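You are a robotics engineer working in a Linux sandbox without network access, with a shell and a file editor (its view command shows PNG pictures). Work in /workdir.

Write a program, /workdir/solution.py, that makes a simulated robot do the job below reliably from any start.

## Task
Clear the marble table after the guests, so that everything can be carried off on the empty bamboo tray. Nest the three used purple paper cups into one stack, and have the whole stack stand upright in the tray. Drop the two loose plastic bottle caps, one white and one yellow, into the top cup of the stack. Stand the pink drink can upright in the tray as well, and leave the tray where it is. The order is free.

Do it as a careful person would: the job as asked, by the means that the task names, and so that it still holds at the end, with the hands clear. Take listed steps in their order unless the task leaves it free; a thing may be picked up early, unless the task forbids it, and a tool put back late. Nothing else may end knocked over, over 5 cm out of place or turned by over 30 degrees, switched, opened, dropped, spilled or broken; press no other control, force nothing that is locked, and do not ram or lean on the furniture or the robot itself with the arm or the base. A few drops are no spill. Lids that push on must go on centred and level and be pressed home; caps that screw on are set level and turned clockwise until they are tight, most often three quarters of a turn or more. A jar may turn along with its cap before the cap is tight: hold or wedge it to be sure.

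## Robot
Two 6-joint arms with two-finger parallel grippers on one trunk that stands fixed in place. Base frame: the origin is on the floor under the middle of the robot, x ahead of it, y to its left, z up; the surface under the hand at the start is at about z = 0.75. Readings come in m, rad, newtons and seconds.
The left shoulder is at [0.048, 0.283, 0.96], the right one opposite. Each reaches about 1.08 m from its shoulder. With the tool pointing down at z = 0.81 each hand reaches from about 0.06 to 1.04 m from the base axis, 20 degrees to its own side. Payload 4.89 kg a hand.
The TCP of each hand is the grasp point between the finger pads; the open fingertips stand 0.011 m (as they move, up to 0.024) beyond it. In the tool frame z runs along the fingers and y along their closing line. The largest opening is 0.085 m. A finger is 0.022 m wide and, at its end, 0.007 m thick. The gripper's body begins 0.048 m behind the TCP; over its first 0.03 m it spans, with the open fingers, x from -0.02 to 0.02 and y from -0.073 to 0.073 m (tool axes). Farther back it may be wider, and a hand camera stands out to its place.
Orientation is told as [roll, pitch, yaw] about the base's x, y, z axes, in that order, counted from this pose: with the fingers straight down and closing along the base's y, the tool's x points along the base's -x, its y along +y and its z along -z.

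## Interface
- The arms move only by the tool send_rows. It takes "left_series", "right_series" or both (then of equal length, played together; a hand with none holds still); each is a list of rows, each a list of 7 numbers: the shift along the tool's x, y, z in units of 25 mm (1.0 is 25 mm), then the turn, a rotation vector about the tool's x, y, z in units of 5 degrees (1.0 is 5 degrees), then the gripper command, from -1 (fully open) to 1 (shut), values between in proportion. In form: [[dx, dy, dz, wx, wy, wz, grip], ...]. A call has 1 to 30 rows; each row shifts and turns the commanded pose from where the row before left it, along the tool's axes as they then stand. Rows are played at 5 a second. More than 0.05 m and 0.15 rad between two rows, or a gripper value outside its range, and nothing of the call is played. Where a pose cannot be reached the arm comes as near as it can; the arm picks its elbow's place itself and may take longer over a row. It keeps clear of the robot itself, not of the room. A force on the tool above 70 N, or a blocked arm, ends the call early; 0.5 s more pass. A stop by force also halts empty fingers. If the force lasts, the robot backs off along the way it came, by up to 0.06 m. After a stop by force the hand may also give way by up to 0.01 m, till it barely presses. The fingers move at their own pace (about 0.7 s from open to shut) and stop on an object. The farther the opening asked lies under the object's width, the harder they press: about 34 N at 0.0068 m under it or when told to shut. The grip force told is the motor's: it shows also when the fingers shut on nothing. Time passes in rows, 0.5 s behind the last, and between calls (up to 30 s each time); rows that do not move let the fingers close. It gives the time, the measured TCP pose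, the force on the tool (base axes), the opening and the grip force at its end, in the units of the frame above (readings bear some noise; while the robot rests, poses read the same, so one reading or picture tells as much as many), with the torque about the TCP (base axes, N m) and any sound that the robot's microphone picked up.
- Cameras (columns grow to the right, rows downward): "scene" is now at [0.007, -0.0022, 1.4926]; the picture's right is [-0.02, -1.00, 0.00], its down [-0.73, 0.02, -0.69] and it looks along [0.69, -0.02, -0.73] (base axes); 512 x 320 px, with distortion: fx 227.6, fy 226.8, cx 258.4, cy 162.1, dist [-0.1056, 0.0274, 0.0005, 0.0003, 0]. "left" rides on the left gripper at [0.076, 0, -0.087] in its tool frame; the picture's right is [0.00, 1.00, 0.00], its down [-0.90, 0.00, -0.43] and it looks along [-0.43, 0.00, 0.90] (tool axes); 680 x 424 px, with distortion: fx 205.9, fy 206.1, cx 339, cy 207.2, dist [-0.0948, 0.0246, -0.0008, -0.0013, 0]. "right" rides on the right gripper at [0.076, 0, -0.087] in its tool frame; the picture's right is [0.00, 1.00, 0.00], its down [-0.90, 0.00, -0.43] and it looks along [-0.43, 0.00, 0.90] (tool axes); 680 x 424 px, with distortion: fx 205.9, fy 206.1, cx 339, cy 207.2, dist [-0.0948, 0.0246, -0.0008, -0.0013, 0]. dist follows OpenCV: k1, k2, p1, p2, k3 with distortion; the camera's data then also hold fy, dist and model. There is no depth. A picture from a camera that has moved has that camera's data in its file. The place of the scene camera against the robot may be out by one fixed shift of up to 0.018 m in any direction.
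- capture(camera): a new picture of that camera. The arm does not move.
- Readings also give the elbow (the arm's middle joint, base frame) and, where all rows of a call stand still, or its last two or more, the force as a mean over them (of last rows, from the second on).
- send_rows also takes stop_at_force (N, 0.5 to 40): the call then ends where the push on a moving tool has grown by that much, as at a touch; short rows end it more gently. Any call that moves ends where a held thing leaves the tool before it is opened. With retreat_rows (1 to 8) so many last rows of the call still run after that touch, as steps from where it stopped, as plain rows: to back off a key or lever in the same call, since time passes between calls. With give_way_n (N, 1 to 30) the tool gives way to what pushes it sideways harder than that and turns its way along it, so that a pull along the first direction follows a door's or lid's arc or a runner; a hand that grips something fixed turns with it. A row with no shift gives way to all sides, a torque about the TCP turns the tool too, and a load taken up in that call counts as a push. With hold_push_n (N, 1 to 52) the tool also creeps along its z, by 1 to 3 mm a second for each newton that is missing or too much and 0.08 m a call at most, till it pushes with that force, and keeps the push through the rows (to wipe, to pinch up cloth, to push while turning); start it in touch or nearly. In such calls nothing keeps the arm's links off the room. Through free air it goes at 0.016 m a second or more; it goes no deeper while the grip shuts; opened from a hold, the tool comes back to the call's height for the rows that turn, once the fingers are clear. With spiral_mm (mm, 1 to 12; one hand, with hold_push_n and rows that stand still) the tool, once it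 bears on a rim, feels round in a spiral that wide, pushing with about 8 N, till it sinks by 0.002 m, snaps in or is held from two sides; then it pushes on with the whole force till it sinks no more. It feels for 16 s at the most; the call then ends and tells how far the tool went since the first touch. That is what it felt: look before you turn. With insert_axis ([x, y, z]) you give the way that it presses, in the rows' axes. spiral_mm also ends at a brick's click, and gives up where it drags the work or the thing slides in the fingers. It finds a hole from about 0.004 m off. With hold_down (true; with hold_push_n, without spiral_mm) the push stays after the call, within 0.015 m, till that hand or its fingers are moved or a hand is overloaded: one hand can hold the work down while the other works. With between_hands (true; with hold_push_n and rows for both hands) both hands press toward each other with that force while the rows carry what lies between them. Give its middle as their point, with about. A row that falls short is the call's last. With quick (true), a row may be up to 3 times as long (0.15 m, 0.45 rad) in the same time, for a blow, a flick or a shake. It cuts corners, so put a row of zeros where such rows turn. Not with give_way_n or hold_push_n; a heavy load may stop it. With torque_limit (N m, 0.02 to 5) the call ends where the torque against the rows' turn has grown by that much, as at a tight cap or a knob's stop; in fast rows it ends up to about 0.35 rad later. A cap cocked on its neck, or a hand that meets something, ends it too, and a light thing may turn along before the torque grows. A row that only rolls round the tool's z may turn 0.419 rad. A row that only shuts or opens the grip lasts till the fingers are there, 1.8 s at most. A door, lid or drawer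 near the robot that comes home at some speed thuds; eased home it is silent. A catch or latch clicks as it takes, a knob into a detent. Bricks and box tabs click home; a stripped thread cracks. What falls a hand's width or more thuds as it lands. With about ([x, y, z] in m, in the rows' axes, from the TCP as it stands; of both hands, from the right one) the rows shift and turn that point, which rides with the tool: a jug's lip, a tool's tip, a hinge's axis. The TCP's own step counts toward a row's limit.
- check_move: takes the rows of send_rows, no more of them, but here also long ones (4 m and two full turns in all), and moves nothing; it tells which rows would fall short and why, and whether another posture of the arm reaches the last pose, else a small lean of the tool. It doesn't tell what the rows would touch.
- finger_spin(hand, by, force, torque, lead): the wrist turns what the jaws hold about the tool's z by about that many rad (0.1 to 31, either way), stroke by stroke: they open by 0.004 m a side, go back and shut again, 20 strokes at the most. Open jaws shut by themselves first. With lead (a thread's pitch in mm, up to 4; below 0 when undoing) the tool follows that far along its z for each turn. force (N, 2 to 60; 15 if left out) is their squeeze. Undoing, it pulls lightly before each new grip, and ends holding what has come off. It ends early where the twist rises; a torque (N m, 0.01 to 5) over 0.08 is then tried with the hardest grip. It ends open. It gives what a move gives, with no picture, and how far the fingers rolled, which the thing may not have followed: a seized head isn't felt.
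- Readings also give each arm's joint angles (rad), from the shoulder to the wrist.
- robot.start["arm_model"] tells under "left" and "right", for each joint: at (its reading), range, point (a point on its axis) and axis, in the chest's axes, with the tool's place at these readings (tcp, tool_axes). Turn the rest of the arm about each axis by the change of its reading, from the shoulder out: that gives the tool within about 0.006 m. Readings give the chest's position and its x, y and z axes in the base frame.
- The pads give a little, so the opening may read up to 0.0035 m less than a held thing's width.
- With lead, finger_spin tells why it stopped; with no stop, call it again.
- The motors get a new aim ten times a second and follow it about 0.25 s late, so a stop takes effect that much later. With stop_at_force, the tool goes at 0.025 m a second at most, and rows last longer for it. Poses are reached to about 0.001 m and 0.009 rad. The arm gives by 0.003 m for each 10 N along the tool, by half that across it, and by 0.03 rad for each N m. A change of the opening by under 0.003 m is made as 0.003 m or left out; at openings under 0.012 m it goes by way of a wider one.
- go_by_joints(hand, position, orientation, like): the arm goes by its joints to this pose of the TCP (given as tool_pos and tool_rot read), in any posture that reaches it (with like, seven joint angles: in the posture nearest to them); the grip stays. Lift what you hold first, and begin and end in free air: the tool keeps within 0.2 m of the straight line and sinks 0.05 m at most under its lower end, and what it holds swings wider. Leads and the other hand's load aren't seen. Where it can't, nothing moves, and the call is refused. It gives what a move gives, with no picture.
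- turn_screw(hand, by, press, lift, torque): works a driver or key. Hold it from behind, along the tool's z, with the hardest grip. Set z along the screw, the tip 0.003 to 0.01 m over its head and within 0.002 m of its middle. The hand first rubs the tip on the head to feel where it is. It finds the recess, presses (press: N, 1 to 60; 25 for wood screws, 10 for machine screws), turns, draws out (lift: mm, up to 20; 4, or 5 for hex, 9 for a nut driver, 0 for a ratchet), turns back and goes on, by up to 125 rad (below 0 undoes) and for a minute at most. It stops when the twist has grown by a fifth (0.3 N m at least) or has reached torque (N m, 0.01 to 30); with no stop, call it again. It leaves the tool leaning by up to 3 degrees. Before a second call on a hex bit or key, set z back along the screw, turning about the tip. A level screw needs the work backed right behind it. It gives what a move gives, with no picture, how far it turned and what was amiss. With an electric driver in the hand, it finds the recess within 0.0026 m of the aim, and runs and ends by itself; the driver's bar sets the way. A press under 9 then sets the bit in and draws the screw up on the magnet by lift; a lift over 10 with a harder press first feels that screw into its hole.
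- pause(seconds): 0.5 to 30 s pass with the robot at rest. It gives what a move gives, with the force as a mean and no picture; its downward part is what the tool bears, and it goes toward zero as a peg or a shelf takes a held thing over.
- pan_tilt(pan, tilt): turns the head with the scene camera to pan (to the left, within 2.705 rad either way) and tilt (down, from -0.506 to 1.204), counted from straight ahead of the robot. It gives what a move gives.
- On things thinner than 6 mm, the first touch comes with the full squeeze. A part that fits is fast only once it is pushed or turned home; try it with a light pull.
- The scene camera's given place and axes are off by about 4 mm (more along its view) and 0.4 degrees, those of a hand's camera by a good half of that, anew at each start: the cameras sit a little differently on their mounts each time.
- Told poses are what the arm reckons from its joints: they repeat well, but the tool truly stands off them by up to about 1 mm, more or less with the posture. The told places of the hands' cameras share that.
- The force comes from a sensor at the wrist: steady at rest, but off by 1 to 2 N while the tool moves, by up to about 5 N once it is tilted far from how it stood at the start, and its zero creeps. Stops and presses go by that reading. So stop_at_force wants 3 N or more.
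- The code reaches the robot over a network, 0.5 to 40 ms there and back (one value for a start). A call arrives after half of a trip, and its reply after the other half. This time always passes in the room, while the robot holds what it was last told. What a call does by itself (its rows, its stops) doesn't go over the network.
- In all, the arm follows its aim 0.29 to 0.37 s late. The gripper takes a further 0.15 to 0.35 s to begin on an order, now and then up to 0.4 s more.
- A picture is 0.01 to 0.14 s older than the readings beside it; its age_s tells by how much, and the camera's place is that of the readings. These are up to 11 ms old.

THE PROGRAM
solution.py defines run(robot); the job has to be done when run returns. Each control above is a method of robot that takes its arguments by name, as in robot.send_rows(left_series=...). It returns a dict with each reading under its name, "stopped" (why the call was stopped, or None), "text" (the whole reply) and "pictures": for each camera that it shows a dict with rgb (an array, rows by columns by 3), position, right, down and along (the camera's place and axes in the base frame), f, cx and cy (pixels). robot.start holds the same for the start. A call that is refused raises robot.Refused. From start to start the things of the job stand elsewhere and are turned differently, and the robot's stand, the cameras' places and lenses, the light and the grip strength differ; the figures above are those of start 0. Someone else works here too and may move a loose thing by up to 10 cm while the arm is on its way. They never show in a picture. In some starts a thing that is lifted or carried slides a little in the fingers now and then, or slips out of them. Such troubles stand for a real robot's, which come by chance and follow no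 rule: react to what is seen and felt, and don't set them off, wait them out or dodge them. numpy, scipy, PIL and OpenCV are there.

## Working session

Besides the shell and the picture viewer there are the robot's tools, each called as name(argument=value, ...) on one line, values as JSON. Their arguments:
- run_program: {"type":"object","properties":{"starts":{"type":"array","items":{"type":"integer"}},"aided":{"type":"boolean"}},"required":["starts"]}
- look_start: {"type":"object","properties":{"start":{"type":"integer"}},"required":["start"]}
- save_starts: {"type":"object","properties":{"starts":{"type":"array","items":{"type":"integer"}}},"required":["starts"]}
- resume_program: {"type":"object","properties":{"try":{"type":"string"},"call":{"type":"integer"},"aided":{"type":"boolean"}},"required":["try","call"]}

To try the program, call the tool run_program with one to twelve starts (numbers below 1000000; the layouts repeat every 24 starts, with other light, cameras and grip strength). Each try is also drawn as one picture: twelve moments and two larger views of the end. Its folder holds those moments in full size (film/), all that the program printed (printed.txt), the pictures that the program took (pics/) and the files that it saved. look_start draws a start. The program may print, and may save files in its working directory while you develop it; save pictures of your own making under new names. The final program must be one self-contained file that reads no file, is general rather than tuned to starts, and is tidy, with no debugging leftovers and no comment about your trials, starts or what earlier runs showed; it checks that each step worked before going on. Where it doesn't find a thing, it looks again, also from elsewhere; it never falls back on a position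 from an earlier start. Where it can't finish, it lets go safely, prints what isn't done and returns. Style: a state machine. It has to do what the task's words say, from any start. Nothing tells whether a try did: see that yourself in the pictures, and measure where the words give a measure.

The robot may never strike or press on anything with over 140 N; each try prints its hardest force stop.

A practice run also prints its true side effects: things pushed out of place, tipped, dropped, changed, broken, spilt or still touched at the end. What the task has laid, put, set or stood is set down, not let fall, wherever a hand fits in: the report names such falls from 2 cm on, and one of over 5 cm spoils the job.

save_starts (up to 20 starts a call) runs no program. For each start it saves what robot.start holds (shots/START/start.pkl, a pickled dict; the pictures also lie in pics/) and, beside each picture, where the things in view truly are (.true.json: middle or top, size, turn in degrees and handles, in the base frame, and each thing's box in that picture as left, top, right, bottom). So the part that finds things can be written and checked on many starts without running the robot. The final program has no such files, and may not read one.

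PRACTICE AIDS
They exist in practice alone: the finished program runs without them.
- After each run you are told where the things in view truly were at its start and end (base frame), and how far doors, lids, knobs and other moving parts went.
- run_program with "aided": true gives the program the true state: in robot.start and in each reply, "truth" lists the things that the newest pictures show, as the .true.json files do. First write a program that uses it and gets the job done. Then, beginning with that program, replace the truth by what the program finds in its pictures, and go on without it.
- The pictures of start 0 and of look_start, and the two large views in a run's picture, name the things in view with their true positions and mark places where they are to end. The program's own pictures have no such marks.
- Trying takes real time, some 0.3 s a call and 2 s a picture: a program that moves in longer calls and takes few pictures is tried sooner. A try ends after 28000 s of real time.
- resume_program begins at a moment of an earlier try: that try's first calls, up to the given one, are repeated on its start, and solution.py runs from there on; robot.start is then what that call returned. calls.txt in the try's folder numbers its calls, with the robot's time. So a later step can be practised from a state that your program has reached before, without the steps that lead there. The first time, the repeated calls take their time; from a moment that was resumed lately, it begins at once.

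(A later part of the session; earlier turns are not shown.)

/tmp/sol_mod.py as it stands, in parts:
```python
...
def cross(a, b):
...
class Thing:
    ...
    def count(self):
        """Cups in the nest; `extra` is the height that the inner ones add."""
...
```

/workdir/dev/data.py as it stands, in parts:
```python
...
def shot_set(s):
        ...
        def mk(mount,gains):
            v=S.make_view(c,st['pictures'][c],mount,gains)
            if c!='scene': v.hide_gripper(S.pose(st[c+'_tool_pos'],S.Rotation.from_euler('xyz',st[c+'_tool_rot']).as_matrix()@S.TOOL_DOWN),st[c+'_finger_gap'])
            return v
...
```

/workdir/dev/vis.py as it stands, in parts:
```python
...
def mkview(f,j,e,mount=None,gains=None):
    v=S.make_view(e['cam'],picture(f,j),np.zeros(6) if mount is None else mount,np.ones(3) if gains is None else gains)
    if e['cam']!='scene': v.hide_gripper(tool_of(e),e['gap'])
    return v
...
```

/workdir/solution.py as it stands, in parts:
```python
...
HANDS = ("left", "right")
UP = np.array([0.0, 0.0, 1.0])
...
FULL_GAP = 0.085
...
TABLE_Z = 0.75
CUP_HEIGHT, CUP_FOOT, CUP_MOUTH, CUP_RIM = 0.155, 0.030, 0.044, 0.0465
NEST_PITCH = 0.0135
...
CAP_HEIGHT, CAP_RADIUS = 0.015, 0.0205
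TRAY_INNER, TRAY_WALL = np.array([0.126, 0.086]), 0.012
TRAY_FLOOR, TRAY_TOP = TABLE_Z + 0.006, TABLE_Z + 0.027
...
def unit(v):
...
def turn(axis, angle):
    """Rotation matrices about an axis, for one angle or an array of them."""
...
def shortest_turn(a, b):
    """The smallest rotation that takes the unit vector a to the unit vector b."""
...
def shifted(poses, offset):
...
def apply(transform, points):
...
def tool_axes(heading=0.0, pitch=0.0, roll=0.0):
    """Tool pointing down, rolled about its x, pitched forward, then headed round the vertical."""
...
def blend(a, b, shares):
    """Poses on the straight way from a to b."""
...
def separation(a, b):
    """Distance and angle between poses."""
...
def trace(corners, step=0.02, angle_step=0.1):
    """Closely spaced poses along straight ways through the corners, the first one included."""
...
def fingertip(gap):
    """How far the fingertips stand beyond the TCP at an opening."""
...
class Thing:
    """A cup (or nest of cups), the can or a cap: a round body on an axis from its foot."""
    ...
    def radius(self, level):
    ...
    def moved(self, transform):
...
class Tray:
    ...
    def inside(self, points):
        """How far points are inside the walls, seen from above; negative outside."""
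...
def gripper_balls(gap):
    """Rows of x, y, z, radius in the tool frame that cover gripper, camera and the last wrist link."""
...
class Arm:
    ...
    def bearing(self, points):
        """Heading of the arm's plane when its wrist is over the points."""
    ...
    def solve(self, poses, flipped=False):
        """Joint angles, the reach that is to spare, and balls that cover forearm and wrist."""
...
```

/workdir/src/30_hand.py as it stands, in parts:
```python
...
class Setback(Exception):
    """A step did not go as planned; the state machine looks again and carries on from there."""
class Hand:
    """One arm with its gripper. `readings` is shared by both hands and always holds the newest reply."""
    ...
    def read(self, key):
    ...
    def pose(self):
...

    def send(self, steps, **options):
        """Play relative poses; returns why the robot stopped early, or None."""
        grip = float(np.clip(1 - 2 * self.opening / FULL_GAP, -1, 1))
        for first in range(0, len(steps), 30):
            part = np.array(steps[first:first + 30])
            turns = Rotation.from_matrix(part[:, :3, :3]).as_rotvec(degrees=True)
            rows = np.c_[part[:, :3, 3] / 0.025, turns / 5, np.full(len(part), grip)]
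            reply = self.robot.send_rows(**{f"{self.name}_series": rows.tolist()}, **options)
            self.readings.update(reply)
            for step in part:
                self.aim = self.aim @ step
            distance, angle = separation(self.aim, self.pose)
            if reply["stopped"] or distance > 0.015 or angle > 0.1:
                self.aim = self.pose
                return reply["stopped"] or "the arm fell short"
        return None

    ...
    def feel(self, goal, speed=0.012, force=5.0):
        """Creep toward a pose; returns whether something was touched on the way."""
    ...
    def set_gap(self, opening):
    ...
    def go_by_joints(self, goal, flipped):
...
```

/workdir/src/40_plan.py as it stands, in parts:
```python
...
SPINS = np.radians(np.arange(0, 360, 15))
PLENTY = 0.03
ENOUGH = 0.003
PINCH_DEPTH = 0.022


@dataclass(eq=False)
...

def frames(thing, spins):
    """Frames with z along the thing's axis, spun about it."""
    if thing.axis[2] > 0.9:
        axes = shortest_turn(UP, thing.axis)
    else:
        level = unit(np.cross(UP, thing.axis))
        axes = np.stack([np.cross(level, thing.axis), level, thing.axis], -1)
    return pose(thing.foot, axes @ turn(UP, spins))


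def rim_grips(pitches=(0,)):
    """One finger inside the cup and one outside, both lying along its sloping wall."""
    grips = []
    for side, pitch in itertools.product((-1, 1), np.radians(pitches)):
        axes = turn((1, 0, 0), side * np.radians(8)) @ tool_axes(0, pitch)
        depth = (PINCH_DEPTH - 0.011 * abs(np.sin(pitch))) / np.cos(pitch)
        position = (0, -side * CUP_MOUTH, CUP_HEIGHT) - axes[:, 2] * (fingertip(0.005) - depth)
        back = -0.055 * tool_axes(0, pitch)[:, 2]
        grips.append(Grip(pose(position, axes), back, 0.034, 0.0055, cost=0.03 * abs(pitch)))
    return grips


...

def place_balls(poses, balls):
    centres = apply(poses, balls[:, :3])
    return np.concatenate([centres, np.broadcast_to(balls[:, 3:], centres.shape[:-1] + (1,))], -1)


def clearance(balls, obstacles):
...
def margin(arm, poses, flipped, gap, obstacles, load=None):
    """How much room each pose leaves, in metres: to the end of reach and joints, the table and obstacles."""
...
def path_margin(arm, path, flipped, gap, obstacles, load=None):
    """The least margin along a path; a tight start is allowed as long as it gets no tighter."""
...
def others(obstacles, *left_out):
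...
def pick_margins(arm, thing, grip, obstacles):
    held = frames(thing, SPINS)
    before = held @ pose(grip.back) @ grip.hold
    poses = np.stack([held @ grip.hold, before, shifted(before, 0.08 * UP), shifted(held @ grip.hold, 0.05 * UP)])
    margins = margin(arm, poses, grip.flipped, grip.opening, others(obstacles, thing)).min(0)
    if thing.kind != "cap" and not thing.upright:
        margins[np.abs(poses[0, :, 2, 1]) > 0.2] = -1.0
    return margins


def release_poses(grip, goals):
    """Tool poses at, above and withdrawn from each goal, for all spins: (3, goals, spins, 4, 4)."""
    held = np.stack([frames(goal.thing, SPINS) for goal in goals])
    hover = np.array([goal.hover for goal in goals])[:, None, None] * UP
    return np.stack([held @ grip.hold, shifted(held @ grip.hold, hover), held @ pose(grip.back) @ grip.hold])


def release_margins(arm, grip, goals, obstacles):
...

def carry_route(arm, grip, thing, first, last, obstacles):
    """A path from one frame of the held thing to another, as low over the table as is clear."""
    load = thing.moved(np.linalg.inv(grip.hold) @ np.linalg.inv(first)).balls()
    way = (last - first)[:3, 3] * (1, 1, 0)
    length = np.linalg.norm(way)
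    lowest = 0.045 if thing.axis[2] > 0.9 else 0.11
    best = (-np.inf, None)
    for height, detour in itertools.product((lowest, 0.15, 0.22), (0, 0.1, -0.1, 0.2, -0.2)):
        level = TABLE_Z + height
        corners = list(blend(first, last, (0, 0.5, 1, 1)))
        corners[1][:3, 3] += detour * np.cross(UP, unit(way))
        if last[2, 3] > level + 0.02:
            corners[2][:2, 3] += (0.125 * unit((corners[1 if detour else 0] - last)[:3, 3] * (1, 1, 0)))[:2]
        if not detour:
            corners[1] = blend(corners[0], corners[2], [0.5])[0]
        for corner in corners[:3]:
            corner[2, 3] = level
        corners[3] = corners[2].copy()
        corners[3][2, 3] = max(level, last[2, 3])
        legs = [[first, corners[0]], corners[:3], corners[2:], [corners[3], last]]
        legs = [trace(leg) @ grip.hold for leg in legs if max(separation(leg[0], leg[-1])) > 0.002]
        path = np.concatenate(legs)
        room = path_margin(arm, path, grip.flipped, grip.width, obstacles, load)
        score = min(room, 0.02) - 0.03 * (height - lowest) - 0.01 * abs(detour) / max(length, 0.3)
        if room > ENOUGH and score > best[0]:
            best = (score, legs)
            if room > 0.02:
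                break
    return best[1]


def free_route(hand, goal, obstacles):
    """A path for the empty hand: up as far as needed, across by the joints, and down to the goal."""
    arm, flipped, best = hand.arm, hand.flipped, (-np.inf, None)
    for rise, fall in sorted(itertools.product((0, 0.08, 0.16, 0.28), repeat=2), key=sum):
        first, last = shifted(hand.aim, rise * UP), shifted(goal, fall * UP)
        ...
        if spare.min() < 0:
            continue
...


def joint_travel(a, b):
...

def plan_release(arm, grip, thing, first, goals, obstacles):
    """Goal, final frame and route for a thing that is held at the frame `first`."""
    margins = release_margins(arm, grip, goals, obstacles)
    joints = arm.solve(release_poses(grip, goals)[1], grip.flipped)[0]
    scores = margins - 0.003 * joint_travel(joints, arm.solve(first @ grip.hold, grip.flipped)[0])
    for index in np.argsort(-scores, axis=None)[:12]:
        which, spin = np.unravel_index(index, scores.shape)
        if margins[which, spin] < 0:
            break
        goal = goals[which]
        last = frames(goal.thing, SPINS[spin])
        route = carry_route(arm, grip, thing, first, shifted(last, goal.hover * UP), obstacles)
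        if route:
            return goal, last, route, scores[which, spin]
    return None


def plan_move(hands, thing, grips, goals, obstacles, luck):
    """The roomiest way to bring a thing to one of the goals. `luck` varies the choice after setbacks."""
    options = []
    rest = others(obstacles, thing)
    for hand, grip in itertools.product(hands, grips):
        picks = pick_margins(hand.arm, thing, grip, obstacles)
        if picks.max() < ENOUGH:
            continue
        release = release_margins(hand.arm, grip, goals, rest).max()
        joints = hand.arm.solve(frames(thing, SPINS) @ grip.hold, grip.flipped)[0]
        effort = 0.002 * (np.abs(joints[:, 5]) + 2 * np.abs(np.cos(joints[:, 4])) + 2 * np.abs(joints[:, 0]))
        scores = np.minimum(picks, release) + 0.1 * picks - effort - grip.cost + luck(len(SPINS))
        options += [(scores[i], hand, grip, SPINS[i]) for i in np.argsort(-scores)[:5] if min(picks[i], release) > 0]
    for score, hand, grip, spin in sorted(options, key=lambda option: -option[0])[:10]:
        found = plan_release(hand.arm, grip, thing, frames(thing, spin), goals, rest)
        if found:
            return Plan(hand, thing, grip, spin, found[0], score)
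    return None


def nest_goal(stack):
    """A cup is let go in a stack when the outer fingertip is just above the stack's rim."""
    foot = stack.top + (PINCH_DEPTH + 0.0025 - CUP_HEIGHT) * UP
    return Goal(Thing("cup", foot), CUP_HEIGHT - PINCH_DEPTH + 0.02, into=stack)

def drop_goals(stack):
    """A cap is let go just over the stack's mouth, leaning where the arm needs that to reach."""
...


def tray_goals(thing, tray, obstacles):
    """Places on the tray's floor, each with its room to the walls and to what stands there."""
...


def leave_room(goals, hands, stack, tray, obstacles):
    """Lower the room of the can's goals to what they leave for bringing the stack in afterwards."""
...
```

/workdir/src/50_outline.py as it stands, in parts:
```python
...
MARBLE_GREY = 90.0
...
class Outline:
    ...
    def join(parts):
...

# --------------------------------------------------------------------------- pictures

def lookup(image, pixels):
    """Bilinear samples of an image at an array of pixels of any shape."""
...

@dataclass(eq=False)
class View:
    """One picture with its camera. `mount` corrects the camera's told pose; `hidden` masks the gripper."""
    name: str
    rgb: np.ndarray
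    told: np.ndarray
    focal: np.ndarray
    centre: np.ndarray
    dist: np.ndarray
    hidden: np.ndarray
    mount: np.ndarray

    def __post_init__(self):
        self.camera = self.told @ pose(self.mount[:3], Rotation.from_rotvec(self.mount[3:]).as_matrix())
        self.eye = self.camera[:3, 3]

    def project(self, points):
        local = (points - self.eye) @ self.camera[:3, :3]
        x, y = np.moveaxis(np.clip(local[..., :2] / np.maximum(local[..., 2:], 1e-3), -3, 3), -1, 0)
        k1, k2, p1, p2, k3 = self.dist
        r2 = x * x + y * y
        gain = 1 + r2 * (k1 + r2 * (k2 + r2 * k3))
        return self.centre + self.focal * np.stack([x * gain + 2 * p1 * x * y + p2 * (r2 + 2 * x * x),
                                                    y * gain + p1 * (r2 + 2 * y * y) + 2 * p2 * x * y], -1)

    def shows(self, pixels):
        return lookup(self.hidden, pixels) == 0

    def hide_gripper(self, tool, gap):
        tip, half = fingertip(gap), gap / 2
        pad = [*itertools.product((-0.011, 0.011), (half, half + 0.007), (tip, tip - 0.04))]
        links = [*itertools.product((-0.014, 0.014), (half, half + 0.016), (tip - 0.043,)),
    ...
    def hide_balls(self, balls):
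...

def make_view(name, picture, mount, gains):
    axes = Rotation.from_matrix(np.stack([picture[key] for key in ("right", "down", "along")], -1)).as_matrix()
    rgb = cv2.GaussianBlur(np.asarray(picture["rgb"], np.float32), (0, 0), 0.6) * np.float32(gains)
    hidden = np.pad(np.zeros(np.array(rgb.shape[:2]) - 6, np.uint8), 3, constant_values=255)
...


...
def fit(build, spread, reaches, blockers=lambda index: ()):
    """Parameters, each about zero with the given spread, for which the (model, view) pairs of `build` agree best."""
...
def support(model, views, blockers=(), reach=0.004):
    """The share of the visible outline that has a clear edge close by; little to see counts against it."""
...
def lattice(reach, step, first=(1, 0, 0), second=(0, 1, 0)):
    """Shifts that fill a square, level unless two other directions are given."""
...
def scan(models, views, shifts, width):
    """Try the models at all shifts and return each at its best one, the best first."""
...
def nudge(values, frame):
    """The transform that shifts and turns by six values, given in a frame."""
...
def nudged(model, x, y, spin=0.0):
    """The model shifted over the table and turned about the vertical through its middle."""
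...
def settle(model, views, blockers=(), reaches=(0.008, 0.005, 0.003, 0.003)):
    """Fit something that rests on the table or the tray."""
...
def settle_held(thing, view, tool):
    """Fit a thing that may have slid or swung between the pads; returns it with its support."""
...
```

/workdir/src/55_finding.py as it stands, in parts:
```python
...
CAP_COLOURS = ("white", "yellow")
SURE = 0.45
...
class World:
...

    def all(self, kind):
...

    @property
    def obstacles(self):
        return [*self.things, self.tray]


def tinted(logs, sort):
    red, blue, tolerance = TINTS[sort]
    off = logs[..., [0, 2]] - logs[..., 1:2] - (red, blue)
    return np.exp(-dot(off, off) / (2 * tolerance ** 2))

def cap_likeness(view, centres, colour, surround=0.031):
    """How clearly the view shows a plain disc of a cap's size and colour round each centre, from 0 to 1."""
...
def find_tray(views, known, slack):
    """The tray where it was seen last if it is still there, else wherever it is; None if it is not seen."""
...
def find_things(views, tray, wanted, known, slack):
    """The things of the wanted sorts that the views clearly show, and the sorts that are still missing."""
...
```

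```bash
cd /workdir && python - <<'E'
s=open('src/40_plan.py').read()

def swap(old,new):
    global s
    assert s.count(old)==1,(s.count(old),old)
    s=s.replace(old,new)
def between(a,b,new):
    global s
    i=s.index(a); j=s.index(b,i) if b else len(s); s=s[:i]+new+s[j:]

between('@dataclass(eq=False)\nclass Grip','def frames','''@dataclass(eq=False)
class Grip:
    """A way to hold a thing: the tool's pose in the thing's frame, and the way back in the tool's frame."""
    hold: np.ndarray
    back: np.ndarray
    opening: float
    width: float
    flipped: bool = False
    cost: float = 0.0

    @property
    def clear(self):
        return self.hold @ pose(self.back)

    @property
    def bite(self):
        """How far the fingertips reach down a cup's wall from its rim."""
        tips = np.array([(x, 0, fingertip(self.width)) for x in (-0.011, 0.011)])
        return CUP_HEIGHT - apply(self.hold, tips)[:, 2].min()


@dataclass(eq=False)
class Goal:
    """Where a thing is to be let go, from how far above it gets there, and what it goes into."""
    thing: Thing
    hover: float
    room: float = PLENTY
    into: Thing = None


''')
between('def rim_grips','def place_balls','''def rim_grips(pitches):
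    """One finger inside the cup and one outside, both lying along its sloping wall."""
    grips = []
    for side, pitch in itertools.product((-1, 1), np.radians(pitches)):
        axes = turn((1, 0, 0), side * np.radians(8)) @ tool_axes(0, pitch)
        depth = (PINCH_DEPTH - 0.011 * abs(np.sin(pitch))) / np.cos(pitch)
        position = (0, -side * CUP_MOUTH, CUP_HEIGHT) - axes[:, 2] * (fingertip(0.005) - depth)
        back = -0.055 * tool_axes(0, pitch)[:, 2] @ axes
        grips.append(Grip(pose(position, axes), back, 0.034, 0.0055, cost=0.03 * abs(pitch)))
    return grips


def side_grips():
    """Round the lowest cup of a stack, where it is narrow enough for the fingers."""
    grips = []
    for pitch, level, width, cost in ((82, 0.058, 0.0712, 0.0), (88, 0.068, 0.073, 0.004)):
        axes = tool_axes(0, np.radians(pitch)) @ turn(UP, np.pi)
        grips.append(Grip(pose((-0.002, 0, level), axes), -0.075 * UP, FULL_GAP, width, True, cost))
    return grips


def can_grips():
    return [Grip(pose((0, 0, level), tool_axes(0, np.radians(pitch))), -0.07 * UP, FULL_GAP, 0.0655, cost=cost)
            for pitch, level, cost in ((55, 0.086, 0.0), (35, 0.088, 0.004))]


def cap_grips():
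    grips = []
    for pitch in np.radians((0, 25)):
        axes = tool_axes(0, pitch)
        tips = (0, 0, 0.0025 + 0.011 * np.sin(pitch)) + 0.003 * np.sin(pitch) * axes[:, 2] * (1, 0, 0)
        position = tips - fingertip(2 * CAP_RADIUS) * axes[:, 2]
        grips.append(Grip(pose(position, axes), 0.045 * UP @ axes, 0.068, 0.0405, cost=0.03 * pitch))
    return grips


def grips_for(thing):
    if thing.kind != "cup":
        return can_grips() if thing.kind == "can" else cap_grips()
    return side_grips() if thing.count > 1 else rim_grips((0,) if thing.upright else (-40, 40))


''')
swap("before = held @ pose(grip.back) @ grip.hold","before = held @ grip.clear")
swap("held @ pose(grip.back) @ grip.hold])","held @ grip.clear])")
between('def carry_route','def free_route','''def carry_route(arm, grip, thing, first, last, obstacles):
    """Legs from one frame of the held thing to another, as low over the table as is clear."""
    load = thing.moved(np.linalg.inv(grip.hold) @ np.linalg.inv(first)).balls()
    way = (last - first)[:3, 3] * (1, 1, 0)
    inland = np.mean([obstacle.middle for obstacle in obstacles], axis=0)
    lowest = max(TABLE_Z + (CARRY_HEIGHT if thing.axis[2] > 0.9 else 0.11), first[2, 3])
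    best = (-np.inf, None)
    for rise, detour in itertools.product((0, 0.1, 0.17), (0, 0.1, -0.1, 0.2, -0.2)):
        level = lowest + rise
        corners = list(blend(first, last, (0, 0.5, 1, 1)))
        corners[1][:3, 3] += detour * np.cross(UP, unit(way))
        if last[2, 3] > level + 0.02 and np.linalg.norm(way) > 0.1:
            corners[2][:2, 3] += (0.125 * unit((corners[1 if detour else 0] - last)[:3, 3] * (1, 1, 0)))[:2]
        if not detour:
            corners[1] = blend(corners[0], corners[2], [0.5])[0]
        for corner in corners[:3]:
            corner[2, 3] = level
        corners[3] = corners[2].copy()
        corners[3][2, 3] = max(level, last[2, 3])
        legs = [[first, corners[0]], corners[:3], corners[2:], [corners[3], last]]
        legs = [trace(leg) for leg in legs[:-1] if max(separation(leg[0], leg[-1])) > 0.002] + [trace(legs[-1])]
        room = path_margin(arm, np.concatenate(legs) @ grip.hold, grip.flipped, grip.width, obstacles, load)
        outward = detour * np.cross(UP, unit(way)) @ (corners[1][:3, 3] - inland) > 0
        score = min(room, 0.02) - 0.05 * rise - 0.03 * abs(detour) - 0.003 * outward
        if room > ENOUGH and score > best[0]:
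            best = (score, legs)
            if room > 0.02 and not outward:
                break
    return best[1]


''')
between('def plan_release','def drop_goals','''def plan_release(arm, grip, thing, first, goals, obstacles):
    """Goal and route for a thing that is held at the frame `first`; the route ends above the goal."""
    if not goals:
        return None
    margins = release_margins(arm, grip, goals, obstacles)
    joints = arm.solve(release_poses(grip, goals)[1], grip.flipped)[0]
    scores = margins - 0.003 * joint_travel(joints, arm.solve(first @ grip.hold, grip.flipped)[0])
    for index in np.argsort(-scores, axis=None)[:12]:
        which, spin = np.unravel_index(index, scores.shape)
        if margins[which, spin] < 0:
            break
        goal = goals[which]
        last = shifted(frames(goal.thing, SPINS[spin]), goal.hover * UP)
        route = carry_route(arm, grip, thing, first, last, obstacles)
        if route:
            return goal, route
    return None


def plan_pick(hands, thing, goals_for, obstacles, luck):
    """Hand, grip and spin of the roomiest way to bring a thing to a goal. `luck` varies it after setbacks."""
    options = []
    rest = others(obstacles, thing)
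    for grip in grips_for(thing):
        goals = goals_for(grip)
        for hand in hands:
            picks = pick_margins(hand.arm, thing, grip, obstacles)
            if not goals or picks.max() < ENOUGH:
                continue
            release = release_margins(hand.arm, grip, goals, rest).max()
            joints = hand.arm.solve(frames(thing, SPINS) @ grip.hold, grip.flipped)[0]
            effort = 0.002 * (np.abs(joints[:, 5]) + 2 * np.abs(np.cos(joints[:, 4])) + 2 * np.abs(joints[:, 0]))
            scores = np.minimum(picks, release) + 0.1 * picks - effort - grip.cost + luck(len(SPINS))
            options += [(scores[i], hand, grip, SPINS[i], goals) for i in np.argsort(-scores)[:5] if min(picks[i], release) > 0]
    for _, hand, grip, spin, goals in sorted(options, key=lambda option: -option[0])[:10]:
        if plan_release(hand.arm, grip, thing, frames(thing, spin), goals, rest):
            return hand, grip, spin
    return None


def nest_goals(stack, grip):
    """A cup is let go in a stack when the outer fingertip is just above the stack's rim."""
    sunk = CUP_HEIGHT - max(grip.bite + 0.0025, NEST_PITCH + 0.005)
    return [Goal(Thing("cup", stack.top - sunk * UP), sunk + 0.035, into=stack)]


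''')
between('def tray_goals','def leave_room','''def standing_goals(thing, feet, hover, rooms, obstacles):
    neighbours = [obstacle for obstacle in others(obstacles, thing) if isinstance(obstacle, Thing)]
    goals = []
    for foot, room in zip(feet, rooms):
        there = replace(thing, foot=foot, axis=UP)
        goals.append(Goal(there, hover, min(room, clearance(there.balls(), neighbours))))
    return [goal for goal in goals if goal.room > 0.006]


def tray_goals(thing, tray, obstacles):
    """Places on the tray's floor, each with its room to the walls and to what stands there."""
    feet = apply(tray.frame, np.mgrid[-0.09:0.091:0.01, -0.05:0.051:0.01, TRAY_FLOOR:1].reshape(3, -1).T)
    hover = TABLE_Z + CARRY_HEIGHT - TRAY_FLOOR
    return standing_goals(thing, feet, hover, tray.inside(feet) - thing.radius(0.02), obstacles)


def table_goals(thing, places, tray, obstacles):
    """Free ones among places that are known to be on the table, the earlier ones preferred."""
    feet = np.array([(*place[:2], TABLE_Z) for place in places])
    rooms = np.minimum(np.abs(tray.inside(feet)) - TRAY_WALL - thing.radius(0.02), np.linspace(PLENTY, 0.015, len(feet)))
    feet[tray.inside(feet) > 0, 2] = TRAY_FLOOR
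    return standing_goals(thing, feet, 0.025, rooms, obstacles)


''')
swap("PINCH_DEPTH = 0.022\n","PINCH_DEPTH = 0.022\nCARRY_HEIGHT = 0.048\n")
open('src/40_plan.py','w').write(s)

s=open('src/30_hand.py').read()
swap('''    def send(self, steps''','''    @property
    def holding(self):
        return self.gap > self.opening + 0.003

    @property
    def balls(self):
        return np.concatenate([place_balls(self.pose, gripper_balls(self.gap)), self.arm.solve(self.pose, self.flipped)[2]])

    def send(self, steps''')
open('src/30_hand.py','w').write(s)

s=open('src/50_outline.py').read()
swap('def make_view(name, picture, mount, gains):','def make_view(name, picture, mount):')
swap(', (0, 0), 0.6) * np.float32(gains)',', (0, 0), 0.6)')
swap('''        self.camera = self.told @ pose(self.mount[:3], Rotation.from_rotvec(self.mount[3:]).as_matrix())''','''        self.camera = self.told @ nudge(self.mount, np.eye(4))''')
open('src/50_outline.py','w').write(s)
E
cat >> src/55_finding.py <<'E'


def track(model, views, blockers, reach):
    """A known thing where it is now, at most `reach` from where it was; None if it is not seen."""
    shifts = lattice(reach, 0.006)
    if isinstance(model, Thing):
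        for blocker in blockers:
            shifts = shifts[blocker.distance(model.middle + shifts) > 0.01]
    starts = [model] + scan([model] if len(shifts) else [], views, shifts, 0.004)
    guesses = [settle(start, views, blockers) for start in starts]
    supports = [support(guess, views, blockers) for guess in guesses]
    return guesses[np.argmax(supports)] if max(supports) > SURE else None


def cap_inside(view, stack, colour):
    """Whether a view down into a stack shows a cap of that colour on its bottom."""
    centres = stack.foot + (stack.extra + 0.03) * stack.axis + lattice(0.01, 0.0025)
    return cap_likeness(view, centres, colour, surround=0.025).max() > 0.3


class Eyes:
    """The three cameras, each with its colour balance and the correction of its mount."""

    def __init__(self, robot, hands):
        self.robot, self.hands = robot, hands
        self.mounts = {name: np.zeros(6) for name in (*HANDS, "scene")}
        self.gains = {}

    def look(self, name):
        view = make_view(name, self.robot.capture(camera=name)["pictures"][name], self.mounts[name])
        for hand in self.hands:
            if hand.name == name:
                view.hide_gripper(hand.pose, hand.gap)
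            else:
                view.hide_balls(hand.balls)
        if name not in self.gains:
            pixels = view.project(np.array([0.7, 0.12, TABLE_Z]) + lattice(0.2, 0.01))
            marble = np.median(lookup(view.rgb, pixels)[view.shows(pixels)], axis=0)
            self.gains[name] = np.float32(MARBLE_GREY / np.maximum(marble, 5))
        view.rgb *= self.gains[name]
        return view

    def look_round(self):
        return [self.look(name) for name in self.mounts]

    def calibrate(self, views, world):
        """Correct the mounts so that all views agree on where the things stand."""
        models = world.obstacles
        blockers = [others(world.things, model) for model in models]

        def adjust(names, mount_spread, place_spread, reaches):
            chosen = [view for view in views if view.name in names]

            def build(values):
                mounts = dict(zip(names, values[:6 * len(names)].reshape(-1, 6)))
                places = values[6 * len(names):].reshape(-1, 3) if place_spread else np.zeros((len(models), 3))
                return list(itertools.product([nudged(model, *place) for model, place in zip(models, places)],
                                              [replace(view, mount=mounts[view.name]) for view in chosen]))

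            spread = np.r_[np.tile(np.repeat(mount_spread, 3), len(names)), np.tile(place_spread, len(models))]
            pairs = build(fit(build, spread, reaches, lambda index: blockers[index // len(chosen)]))
            self.mounts.update({view.name: view.mount for _, view in pairs})
            return [model for model, _ in pairs[::len(chosen)]]

        models = adjust(HANDS, (0.002, 0.003), (0.01, 0.01, 0.05), (0.008, 0.005, 0.003, 0.003))
        adjust(("scene",), (0.012, 0.008), (), (0.025, 0.015, 0.008, 0.005, 0.003))
E
cat > src/60_job.py <<'E'


# --------------------------------------------------------------------------- the job

INVENTORY = ("cup", "cup", "cup", "can", *CAP_COLOURS)
CAMERA_AT = np.array([0.076, 0.0, -0.087])
CLEAR_SIGHT = unit(np.array([-0.25, 0.0, 1.0]))
MOST_SETBACKS = 14
MOST_MOVES = 30


def looking_at(target, heading, pitch, distance):
    """The tool pose that has a target in the hand camera's view, well clear of the fingers."""
    axes = tool_axes(heading, pitch)
    return pose(target - axes @ (distance * CLEAR_SIGHT + CAMERA_AT), axes)


@dataclass(eq=False)
class Move:
    """One thing on its way. `goals_for` gives its goals for a grip, in the world as last seen."""
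    thing: Thing
    goals_for: object
    hand: Hand
    grip: Grip
    spin: float
    origin: Thing = None
    frame: np.ndarray = None
    goal: Goal = None
    route: list = None
    returning: bool = False

    @property
    def load(self):
        """The thing where the hand has it."""
        return replace(self.thing, foot=self.frame[:3, 3], axis=self.frame[:3, 2])


class Job:
    """A state machine. Each state is a method that returns the next one."""

    def __init__(self, robot):
        self.robot = robot
        self.readings = dict(robot.start)
        self.hands = [Hand(robot, name, self.readings) for name in HANDS]
        self.eyes = Eyes(robot, self.hands)
        self.random = np.random.default_rng(0)
        self.world = None
        self.move = None
        self.missing = list(INVENTORY)
        self.caps_inside = set()
        self.table_places = []
        self.setbacks = 0
        self.moves = 0

    def run(self):
        state = self.begin
        while state:
            try:
                state = state()
            except (Setback, self.robot.Refused) as setback:
                print(f"Setback: {setback}")
                self.setbacks += 1
                state = self.recover if self.setbacks <= MOST_SETBACKS + 3 else self.report

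    # ---- going about

    @property
    def obstacles(self):
        return self.world.obstacles if self.world else []

    def luck(self, count):
        return self.random.normal(0, 0.001 * min(self.setbacks, 5), count)

    def travel(self, hand, goal, flipped=False):
        if hand.flipped != flipped:
            place = (0.66, -hand.arm.side * 0.32, 1.2)
            stations = {False: pose(place, tool_axes(0, 0.3)), True: pose(place, tool_axes(0, 1.3) @ turn(UP, np.pi))}
            self.travel(hand, stations[hand.flipped], hand.flipped)
            hand.go_by_joints(stations[flipped], flipped)
        if max(separation(hand.aim, goal)) > 0.002:
            hand.move(*free_route(hand, goal, self.obstacles), speed=0.22)

    def visit(self, hand, goal, flipped=False):
        """Take one hand somewhere while the other one waits aside and watches the table."""
        for other in others(self.hands, hand):
            self.travel(other, pose((0.42, -other.arm.side * 0.52, 1.24), tool_axes(other.arm.side * 0.7, 0.45)))
        self.travel(hand, goal, flipped)

    def overview(self):
        """Bring both hands up high over their own sides, and look with all cameras."""
        for hand in sorted(self.hands, key=lambda hand: -hand.arm.side * hand.aim[1, 3]):
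            hand.opening = FULL_GAP
            self.travel(hand, pose((0.52, -hand.arm.side * 0.25, 1.22), tool_axes(hand.arm.side * 0.25, 0.15)))
        return self.eyes.look_round()

    def look_from(self, choices):
        """A view from the first (hand, pose) that has room, or None."""
        for hand, goal in choices:
            if margin(hand.arm, goal, False, FULL_GAP, self.obstacles) > 0.01:
                self.visit(hand, goal)
                return self.eyes.look(hand.name)
        return None

    def look_at(self, target, distance, pitches):
        hands = sorted(self.hands, key=lambda hand: np.linalg.norm(hand.aim[:3, 3] - target))
        return self.look_from((hand, looking_at(target, hand.arm.bearing(target), pitch, distance))
                              for pitch in pitches for hand in hands)

    # ---- seeing

    def take_stock(self, views, slack=0.004):
        tray = find_tray(views, self.world, slack)
        if tray is None:
            self.missing = ["tray"]
            return
        things, missing = find_things(views, tray, INVENTORY, self.world.things if self.world else [], slack)
        self.world = World(things, tray)
        self.caps_inside &= set(missing)
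        self.missing = [sort for sort in missing if sort not in self.caps_inside]

    def search(self, views, slack=0.004):
        """Take stock, and add views from elsewhere while something is missing."""
        self.take_stock(views, slack)
        for place in ((0.95, 0.1), (0.5, -0.25), (0.5, 0.3), (0.75, -0.2), (0.75, 0.35)):
            if not self.missing:
                break
            view = self.look_at(np.r_[place, TABLE_Z], 0.5, (0.0, 0.3))
            if view:
                views.append(view)
                self.take_stock(views, slack)

    def look_inside(self, stack, colours):
        for distance in (0.2, 0.25):
            for hand in sorted(self.hands, key=lambda hand: np.linalg.norm(hand.aim[:3, 3] - stack.top)):
                axes = [tool_axes(hand.arm.bearing(stack.top), pitch) for pitch in (0.0, 0.2)]
                view = self.look_from((hand, pose(stack.top + distance * UP - tool @ CAMERA_AT, tool)) for tool in axes)
                if view:
                    seen = track(stack, [view], [], 0.012) or stack
                    self.caps_inside |= {colour for colour in colours if cap_inside(view, seen, colour)}
                    self.missing = [sort for sort in self.missing if sort not in self.caps_inside]
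                    return

    # ---- states

    def begin(self):
        """Find everything, and calibrate the cameras on it with the hands turned both ways."""
        self.readings.update(self.robot.pan_tilt(pan=0.05, tilt=0.8))
        *views, scene = self.overview()
        self.search(views, slack=0.008)
        if not self.world or not self.world.things:
            return self.report
        centre = np.mean([thing.foot for thing in self.world.things], axis=0)
        for hand, heading in itertools.product(self.hands, (-1.0, 1.0)):
            target = centre + (0.05, -hand.arm.side * 0.08, 0)
            views.append(self.look_from((hand, looking_at(target, heading, 0.0, far)) for far in (0.45, 0.55)))
        views = [view for view in views if view]
        self.take_stock(views, slack=0.008)
        self.eyes.calibrate(views + [scene], self.world)
        self.table_places = [thing.middle for thing in self.world.things]
        return self.survey

    def survey(self):
        self.move = None
        self.search(self.overview())
        unseen = [sort for sort in self.missing if sort in CAP_COLOURS]
        if unseen and self.stack:
            self.look_inside(self.stack, unseen)
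        return self.choose

    @property
    def stack(self):
        """The standing cup or nest that takes the others."""
        standing = [cup for cup in self.world.all("cup") if cup.upright]
        return max(standing, key=lambda cup: cup.count - abs(cup.foot[1]), default=None)

    def in_tray(self, thing):
        return thing.upright and self.world.tray.inside(thing.foot) > thing.radius(0) - 0.004

    def errands(self):
        """What is still to be moved and its goals, the most pressing first."""
        world, stack = self.world, self.stack

        def to_table(thing):
            return thing, lambda grip: table_goals(thing, [thing.middle] + self.table_places, world.tray, self.obstacles)

        def to_tray(thing):
            def goals_for(grip):
                goals = tray_goals(thing, world.tray, self.obstacles)
                if stack and thing is not stack and not self.in_tray(stack):
                    return leave_room(goals, self.hands, stack, world.tray, self.obstacles)
                return goals
            return thing, goals_for

        for cup in world.all("cup"):
            if not cup.upright:
                yield to_table(cup)
        if stack:
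            for cup in sorted(others(world.all("cup"), stack), key=lambda cup: np.linalg.norm(cup.foot - stack.foot)):
                if cup.upright and cup.count == 1:
                    yield cup, lambda grip: nest_goals(stack, grip)
            for cap in sorted(world.all("cap"), key=lambda cap: cap.colour):
                yield cap, lambda grip: drop_goals(stack)
        for thing in world.all("can") + [stack] * bool(stack):
            if not self.in_tray(thing):
                yield to_tray(thing)

    def choose(self):
        if self.setbacks > MOST_SETBACKS or self.moves >= MOST_MOVES or "tray" in self.missing:
            return self.finish
        for thing, goals_for in self.errands():
            pick = plan_pick(self.hands, thing, goals_for, self.obstacles, self.luck)
            if pick:
                self.move = Move(thing, goals_for, *pick)
                self.moves += 1
                return self.approach
        return self.finish

    def approach(self):
        """Come up to the thing in two steps, looking again before each."""
        move, hand = self.move, self.move.hand
        hand.opening = move.grip.opening
        self.visit(hand, shifted(frames(move.thing, move.spin) @ move.grip.clear, 0.08 * UP), move.grip.flipped)
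        for place, speed in ((move.grip.clear, 0.12), (move.grip.hold, 0.06)):
            seen = track(move.thing, [self.eyes.look(hand.name)], others(self.world.things, move.thing), 0.03)
            if seen is None or np.linalg.norm(seen.middle - move.thing.middle) > 0.015:
                raise Setback(f"the {move.thing.kind} is not where it was")
            move.thing.foot, move.thing.axis = seen.foot, seen.axis
            move.frame = frames(move.thing, move.spin)
            hand.move(move.frame @ place, speed=speed)
        return self.grasp

    def grasp(self):
        move, hand = self.move, self.move.hand
        hand.set_gap(max(move.grip.width - 0.012, 0))
        if not hand.holding or abs(hand.gap - move.grip.width) > 0.005:
            raise Setback(f"the fingers did not close on the {move.thing.kind}")
        move.origin = replace(move.thing)
        self.bring(shifted(move.frame, 0.025 * UP), speed=0.06)
        return self.check_hold

    def bring(self, leg, speed):
        """Carry the thing through some frames."""
        move = self.move
        try:
            move.hand.move(leg @ move.grip.hold, speed=speed)
        finally:
            move.frame = move.hand.aim @ np.linalg.inv(move.grip.hold)
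        if not move.hand.holding:
            raise Setback(f"the {move.thing.kind} slipped out of the fingers")

    def measure_hold(self):
        """Look how the thing sits in the fingers; returns whether that has changed."""
        move = self.move
        if move.thing.kind == "cap":
            return False
        tool, load = move.hand.pose, move.load
        seen, certainty = settle_held(load, self.eyes.look(move.hand.name), tool)
        frame = pose(seen.foot, shortest_turn(load.axis, seen.axis) @ move.frame[:3, :3])
        distance, angle = separation(frame, move.frame)
        if certainty < SURE or (distance < 0.005 and angle < 0.06):
            return False
        move.frame, move.grip = frame, replace(move.grip, hold=np.linalg.inv(frame) @ move.hand.aim)
        return True

    def check_hold(self):
        move = self.move
        if self.measure_hold():
            move.route = None
            by_rim = move.thing.kind == "cup" and move.thing.count == 1
            if by_rim and move.grip.bite < 0.01 and move.frame[2, 3] < TABLE_Z + 0.1 and not move.returning:
                raise Setback("the cup has slid to the fingertips")
        if move.route is None:
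            return self.lay_route
        return self.check_goal if len(move.route) <= 1 else self.carry

    def lay_route(self):
        move = self.move
        found = plan_release(move.hand.arm, move.grip, move.load, move.frame, move.goals_for(move.grip),
                             others(self.obstacles, move.thing))
        if not found:
            raise Setback(f"there is no way to set the {move.thing.kind} down")
        move.goal, legs = found
        move.route = [part for leg in legs for part in np.array_split(leg, 1 + len(leg) // 11)]
        return self.carry

    def carry(self):
        self.bring(self.move.route.pop(0), speed=0.12)
        return self.check_hold

    def check_goal(self):
        """See that what the thing goes into, and what stands near it, are still in their places."""
        move, world = self.move, self.world
        views = self.eyes.look_round()
        standing = others(world.things, move.thing)
        near = [thing for thing in standing if np.linalg.norm((thing.middle - move.goal.thing.foot)[:2]) < 0.2]
        changed = False
        for model in near + [world.tray] * (world.tray.inside(move.goal.thing.foot) > 0):
            seen = track(model, views, others(standing, model) + [move.load], 0.11)
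            if seen is None and model is move.goal.into:
                raise Setback("the cup to be filled is not where it was")
            if seen and np.linalg.norm(seen.middle - model.middle) > 0.005:
                vars(model).update(vars(seen))
                changed = True
        return self.lay_route if changed else self.carry if move.route else self.lower

    def lower(self):
        move = self.move
        last = shifted(move.frame, -move.goal.hover * UP)
        if move.thing.kind == "cap":
            self.bring(last, speed=0.08)
            return self.let_go
        if move.goal.into:
            self.bring(shifted(last, 0.012 * UP), speed=0.08)
        move.hand.feel(shifted(last, (0 if move.goal.into else -0.003) * UP) @ move.grip.hold, force=4)
        return self.let_go

    def let_go(self):
        move, hand = self.move, self.move.hand
        hand.set_gap(move.grip.opening)
        if move.goal.into:
            self.world.things.remove(move.thing)
            move.goal.into.extra += NEST_PITCH * (move.thing.kind == "cup")
        else:
            vars(move.thing).update(vars(move.goal.thing))
        hand.move(hand.aim @ pose(move.grip.back), speed=0.1)
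        if move.goal.into and move.thing.kind == "cap":
            self.look_inside(move.goal.into, [move.thing.colour])
        return self.survey

    def recover(self):
        """Put back what is still held, or free the fingers, then look at everything again."""
        move = self.move
        if not self.world:
            return self.begin
        if not move or move.frame is None:
            return self.survey
        hand = move.hand
        if move.origin and hand.holding:
            if not move.returning:
                places = [move.origin.foot if move.origin.upright else move.origin.middle] + self.table_places
                move.goals_for = lambda grip: table_goals(move.thing, places, self.world.tray, self.obstacles)
                move.returning, move.route = True, None
                return self.check_hold
            hand.feel(shifted(hand.aim, (TABLE_Z - 0.003 - move.load.balls()[:, 2].min()) * UP), speed=0.025)
        self.move = None
        hand.set_gap(move.grip.opening)
        if np.linalg.norm(hand.aim[:3, 3] - (move.frame @ move.grip.clear)[:3, 3]) > 0.005:
            hand.move(hand.aim @ pose(move.grip.back), speed=0.08)
        return self.survey

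    def finish(self):
        self.overview()
        return self.report

    def report(self):
        undone = [f"not found: {sort}" for sort in self.missing]
        if self.world:
            cups = self.world.all("cup")
            undone += ["the cups are not in one stack"] * (len(cups) > 1)
            undone += [f"the {cap.colour} cap is not in the top cup" for cap in self.world.all("cap")]
            undone += [f"a {thing.kind} does not stand in the tray" for thing in cups + self.world.all("can")
                       if not self.in_tray(thing)]
        print("Not done: " + "; ".join(undone) if undone else "Done.")


def run(robot):
    Job(robot).run()
E
cat > dev/trace.py <<'E'


# ---- dev tracing
import json, builtins, time, traceback
_LOG=[]
def print(*a):
    with open('out.txt','a') as f: builtins.print(*a,file=f)
def _r(v,n=3): return np.round(v,n).tolist()
def _d(t): return None if t is None else ('tray',_r(t.centre),round(float(np.degrees(t.yaw)))) if isinstance(t,Tray) else (t.sort+('x%d'%t.count if t.count>1 else ''),_r(t.middle-t.extra/2*t.axis),round(float(np.degrees(np.arccos(min(t.axis[2],1))))))
_STATE=['']
class _Robot:
    def __init__(s,r): s.r=r; s.start=r.start; s.Refused=r.Refused; s.rd=dict(r.start); s.truth=[]; s.n=0
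    def __getattr__(s,name):
        def call(**k):
            s.n+=1
            out=getattr(s.r,name)(**k)
            if name=='capture':
                c=k['camera']; rd=s.rd; s.truth=out.get('truth',[])
                _LOG.append(dict(cam=c,tag=_STATE[0],truth=s.truth,t=rd['t'],n=s.n,pos=[float(x) for x in out['pictures'][c]['position']],gap=rd.get(c+'_finger_gap'),tp=rd.get(c+'_tool_pos'),tr=rd.get(c+'_tool_rot'),
                    hands={h:[rd[h+'_tool_pos'],rd[h+'_tool_rot'],rd[h+'_finger_gap'],rd[h+'_joint angles']] for h in HANDS}))
                json.dump(_LOG,open('log.json','w'),default=lambda a:a.tolist())
            else:
                s.rd.update(out)
                if out.get('stopped'): print('    STOP',s.n,name,out['stopped'],'|',out['text'][-260:].replace('\n',' '))
            return out
        return call
def _err(robot,t):
    names={'cup':'used paper cup','cap':'lid','can':'drink can'}
    if t is None or isinstance(t,Tray): return ''
    c=[x for x in robot.truth if x['name']==names[t.kind] and 'centre' in x]
    if not c: return ''
    mid=t.middle-t.extra/2*t.axis; b=min(c,key=lambda x:np.linalg.norm(x['centre']-mid))
    return 'err%s/%s'%(_r((mid-b['centre'])*1000,0),b['tilt'])
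def _wrap(name):
    f=getattr(Job,name)
    def g(self):
        _STATE[0]=name; t0=time.process_time()
        nxt=f(self); m=self.move; info=''
        if name in('begin','survey') and self.world: info=' '.join(str(_d(t))+_err(self.robot,t) for t in self.obstacles)+' missing %s in %s'%(self.missing,self.caps_inside)
        if name=='begin': info+=' mounts %s'%{k:_r(v*1000,1) for k,v in self.eyes.mounts.items()}
        if name=='choose' and m: info='%s %s spin %d flipped %s cost %.3f'%(_d(m.thing),m.hand.name,np.degrees(m.spin),m.grip.flipped,m.grip.cost)
        if name=='approach': info='%s %s'%(_d(m.thing),_err(self.robot,m.thing))
        if name in('grasp','check_hold','lower'): info='%s gap %.4f bite %.3f %s'%(_d(m.load),m.hand.gap,m.grip.bite,_err(self.robot,m.load))+(' CHANGED' if name=='check_hold' and m.route is None and m.goal else '')
        if name=='lay_route': info='goal %s room %.3f legs %d'%(_d(m.goal.thing),m.goal.room,len(m.route))
        if name=='check_goal': info='%s -> %s'%(_d(m.goal.into or self.world.tray),nxt.__name__)
        if name=='let_go': info='in %s'%self.caps_inside
        if name!='carry': print('%6.1f #%d %s (%.1fs) %s'%(self.readings['t'],self.robot.n,name,time.process_time()-t0,info))
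        return nxt
    g.__name__=name
    setattr(Job,name,g)
for _n in 'begin survey choose approach grasp check_hold lay_route carry check_goal lower let_go recover finish'.split(): _wrap(_n)
def run(robot):
    try: Job(_Robot(robot)).run()
    except Exception: print('CRASH',traceback.format_exc()); builtins.print('CRASH'); raise
    builtins.print([l.strip() for l in open('out.txt') if l.startswith(('Setback','Done','Not done'))])
E
cat > build.sh <<'E'
#!/bin/sh
# ./build.sh dev  -> with tracing;  ./build.sh -> final
cd /workdir
if [ "$1" = dev ]; then cat src/*.py dev/trace.py $2 > solution.py; else cat src/*.py > solution.py; fi
python -c "import ast;ast.parse(open('solution.py').read())"
E
chmod +x build.sh; ./build.sh dev; python -m pyflakes solution.py 2>&1 | head
sed -i "s/v=S.make_view(e\['cam'\],picture(f,j),np.zeros(6) if mount is None else mount,np.ones(3) if gains is None else gains)/v=S.make_view(e['cam'],picture(f,j),np.zeros(6) if mount is None else mount); v.rgb*=np.float32(1 if gains is None else gains)/" dev/vis.py
sed -i "s/v=S.make_view(c,st\['pictures'\]\[c\],mount,gains)/v=S.make_view(c,st['pictures'][c],mount); v.rgb*=np.float32(gains)/" dev/data.py
```

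```text
python3.13: No module named pyflakes
```

run_program(starts=[3], aided=true)

```text
start 3: the program crashed; ended at 62 s after 41 calls; force stops 0; side effects: cup right is still touched; picture: runs/008_start3/film.png
truly, at the start (base frame, m): used paper cup middle [0.694, 0.217, 0.827], turned -68.0 degrees; cup near top [0.656, -0.196, 0.759], turned 72.0 degrees; used paper cup middle [0.591, -0.338, 0.827], turned -152.0 degrees; cup far top [0.694, 0.217, 0.759], turned -68.0 degrees; used paper cup middle [0.656, -0.196, 0.827], turned 72.0 degrees; bamboo tray top [0.965, 0.105, 0.756], turned 50.0 degrees; lid middle [0.496, -0.35, 0.757], turned -90.0 degrees; cup right top [0.591, -0.338, 0.759], turned -152.0 degrees; lid middle [0.516, 0.09, 0.757], turned -90.0 degrees; drink can middle [0.508, 0.248, 0.807], turned 51.0 degrees
truly, at the end (base frame, m): used paper cup middle [0.694, 0.217, 0.827], turned -68.0 degrees; cup near top [0.656, -0.196, 0.759], turned 72.0 degrees; used paper cup middle [0.654, -0.198, 1.031], turned -105.0 degrees; cup far top [0.694, 0.217, 0.759], turned -68.0 degrees; used paper cup middle [0.656, -0.196, 0.827], turned 72.0 degrees; bamboo tray top [0.965, 0.105, 0.756], turned 50.0 degrees; lid middle [0.496, -0.35, 0.757], turned -90.0 degrees; cup right top [0.653, -0.198, 0.962], turned -105.0 degrees; lid middle [0.516, 0.09, 0.757], turned -90.0 degrees; drink can middle [0.508, 0.248, 0.807], turned 51.0 degrees
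CRASH
Traceback (most recent call last):
  File "solution.py", line 1646, in run
    try: Job(_Robot(robot)).run()
         ~~~~~~~~~~~~~~~~~~~~~~^^
  File "solution.py", line 1285, in run
    state = state()
  File "solution.py", line 1631, in g
    nxt=f(self); m=self.move; info=''
  File "solution.py", line 1523, in check_goal
    for model in near + [world.tray] * (world.tray.inside(move.goal.thing.foot) > 0):
                        ~~~~~~~~~~~~~^~~~~~~~~~~~~~~~~~~~~~~~~~~~~~~~~~~~~~~~~~~~~~~
TypeError: can't multiply sequence by non-int of type 'numpy.bool'
```

```bash
cd /workdir && wc -l src/* && python - <<'E'
s=open('src/60_job.py').read()
s=s.replace('''        changed = False
        for model in near + [world.tray] * (world.tray.inside(move.goal.thing.foot) > 0):
''','''        if world.tray.inside(move.goal.thing.foot) > 0:
            near.append(world.tray)
        changed = False
        for model in near:
''')
s=s.replace('''["the cups are not in one stack"] * (len(cups) > 1)''','''["the cups are not in one stack"] * (len(cups) > 1)''')
open('src/60_job.py','w').write(s)
E
cat runs/008_start3/out.txt | head -20; ./build.sh dev
```

```text
  205 src/10_geometry.py
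   89 src/20_arm.py
  105 src/30_hand.py
  307 src/40_plan.py
  332 src/50_outline.py
  188 src/55_finding.py
  367 src/60_job.py
 1593 total
  29.7 #16 begin (5.7s) ('cup', [0.655, -0.194, 0.828], 0)err[-1.0, 2.0, 1.0]/0 ('can', [0.507, 0.25, 0.808], 0)err[-1.0, 2.0, 0.0]/0 ('cup', [0.589, -0.334, 0.828], 0)err[-2.0, 4.0, 1.0]/0 ('cup', [0.696, 0.219, 0.828], 0)err[2.0, 2.0, 1.0]/0 ('yellow', [0.516, 0.091, 0.758], 0)err[0.0, 1.0, 0.0]/0 ('white', [0.494, -0.348, 0.758], 0)err[-2.0, 2.0, 0.0]/0 ('tray', [0.965, 0.107], 51) missing [] in set() mounts {'left': [0.7, -0.2, 1.0, -0.9, -1.4, -1.6], 'right': [0.1, 2.0, -0.3, 0.1, -4.1, 0.8], 'scene': [-1.2, 7.0, -10.4, -6.9, 0.2, -4.6]}
  39.4 #21 survey (1.1s) ('cup', [0.657, -0.196, 0.828], 0)err[1.0, 0.0, 1.0]/0 ('cup', [0.59, -0.335, 0.828], 0)err[-1.0, 3.0, 1.0]/0 ('cup', [0.695, 0.218, 0.828], 0)err[1.0, 1.0, 1.0]/0 ('can', [0.508, 0.249, 0.808], 0)err[0.0, 1.0, 0.0]/0 ('white', [0.496, -0.348, 0.758], 0)err[-0.0, 2.0, 0.0]/0 ('yellow', [0.516, 0.091, 0.758], 0)err[0.0, 1.0, 0.0]/0 ('tray', [0.965, 0.105], 51) missing [] in set()
  39.4 #21 choose (0.0s) ('cup', [0.59, -0.335, 0.828], 0) right spin 0 flipped False cost 0.000
  49.2 #27 approach (0.2s) ('cup', [0.592, -0.336, 0.828], 0) err[1.0, 2.0, 1.0]/0
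  52.5 #29 grasp (0.0s) ('cup', [0.592, -0.336, 0.852], 0) gap 0.0051 bite 0.022 err[1.0, 2.0, 25.0]/0
  52.5 #30 check_hold (0.2s) ('cup', [0.594, -0.336, 0.847], 0) gap 0.0051 bite 0.017 err[2.0, 1.0, -6.0]/1
  52.5 #30 lay_route (0.0s) goal ('cup', [0.657, -0.196, 0.848], 0) room 0.030 legs 4
  54.2 #32 check_hold (0.2s) ('cup', [0.594, -0.336, 0.875], 0) gap 0.0051 bite 0.017 err[2.0, -0.0, -6.0]/0
  56.6 #34 check_hold (0.2s) ('cup', [0.606, -0.31, 0.876], 0) gap 0.0051 bite 0.017 err[2.0, 2.0, -5.0]/0
  59.1 #36 check_hold (0.2s) ('cup', [0.608, -0.31, 1.024], 1) gap 0.0051 bite 0.022 err[4.0, 1.0, -6.0]/1 CHANGED
  59.1 #36 lay_route (0.0s) goal ('cup', [0.657, -0.196, 0.852], 0) room 0.030 legs 2
  61.4 #38 check_hold (0.2s) ('cup', [0.657, -0.196, 1.024], 0) gap 0.0051 bite 0.022 err[3.0, 2.0, -6.0]/1
CRASH Traceback (most recent call last):
  File "solution.py", line 1646, in run
    try: Job(_Robot(robot)).run()
         ~~~~~~~~~~~~~~~~~~~~~~^^
  File "solution.py", line 1285, in run
    state = state()
  File "solution.py", line 1631, in g
    nxt=f(self); m=self.move; info=''
```

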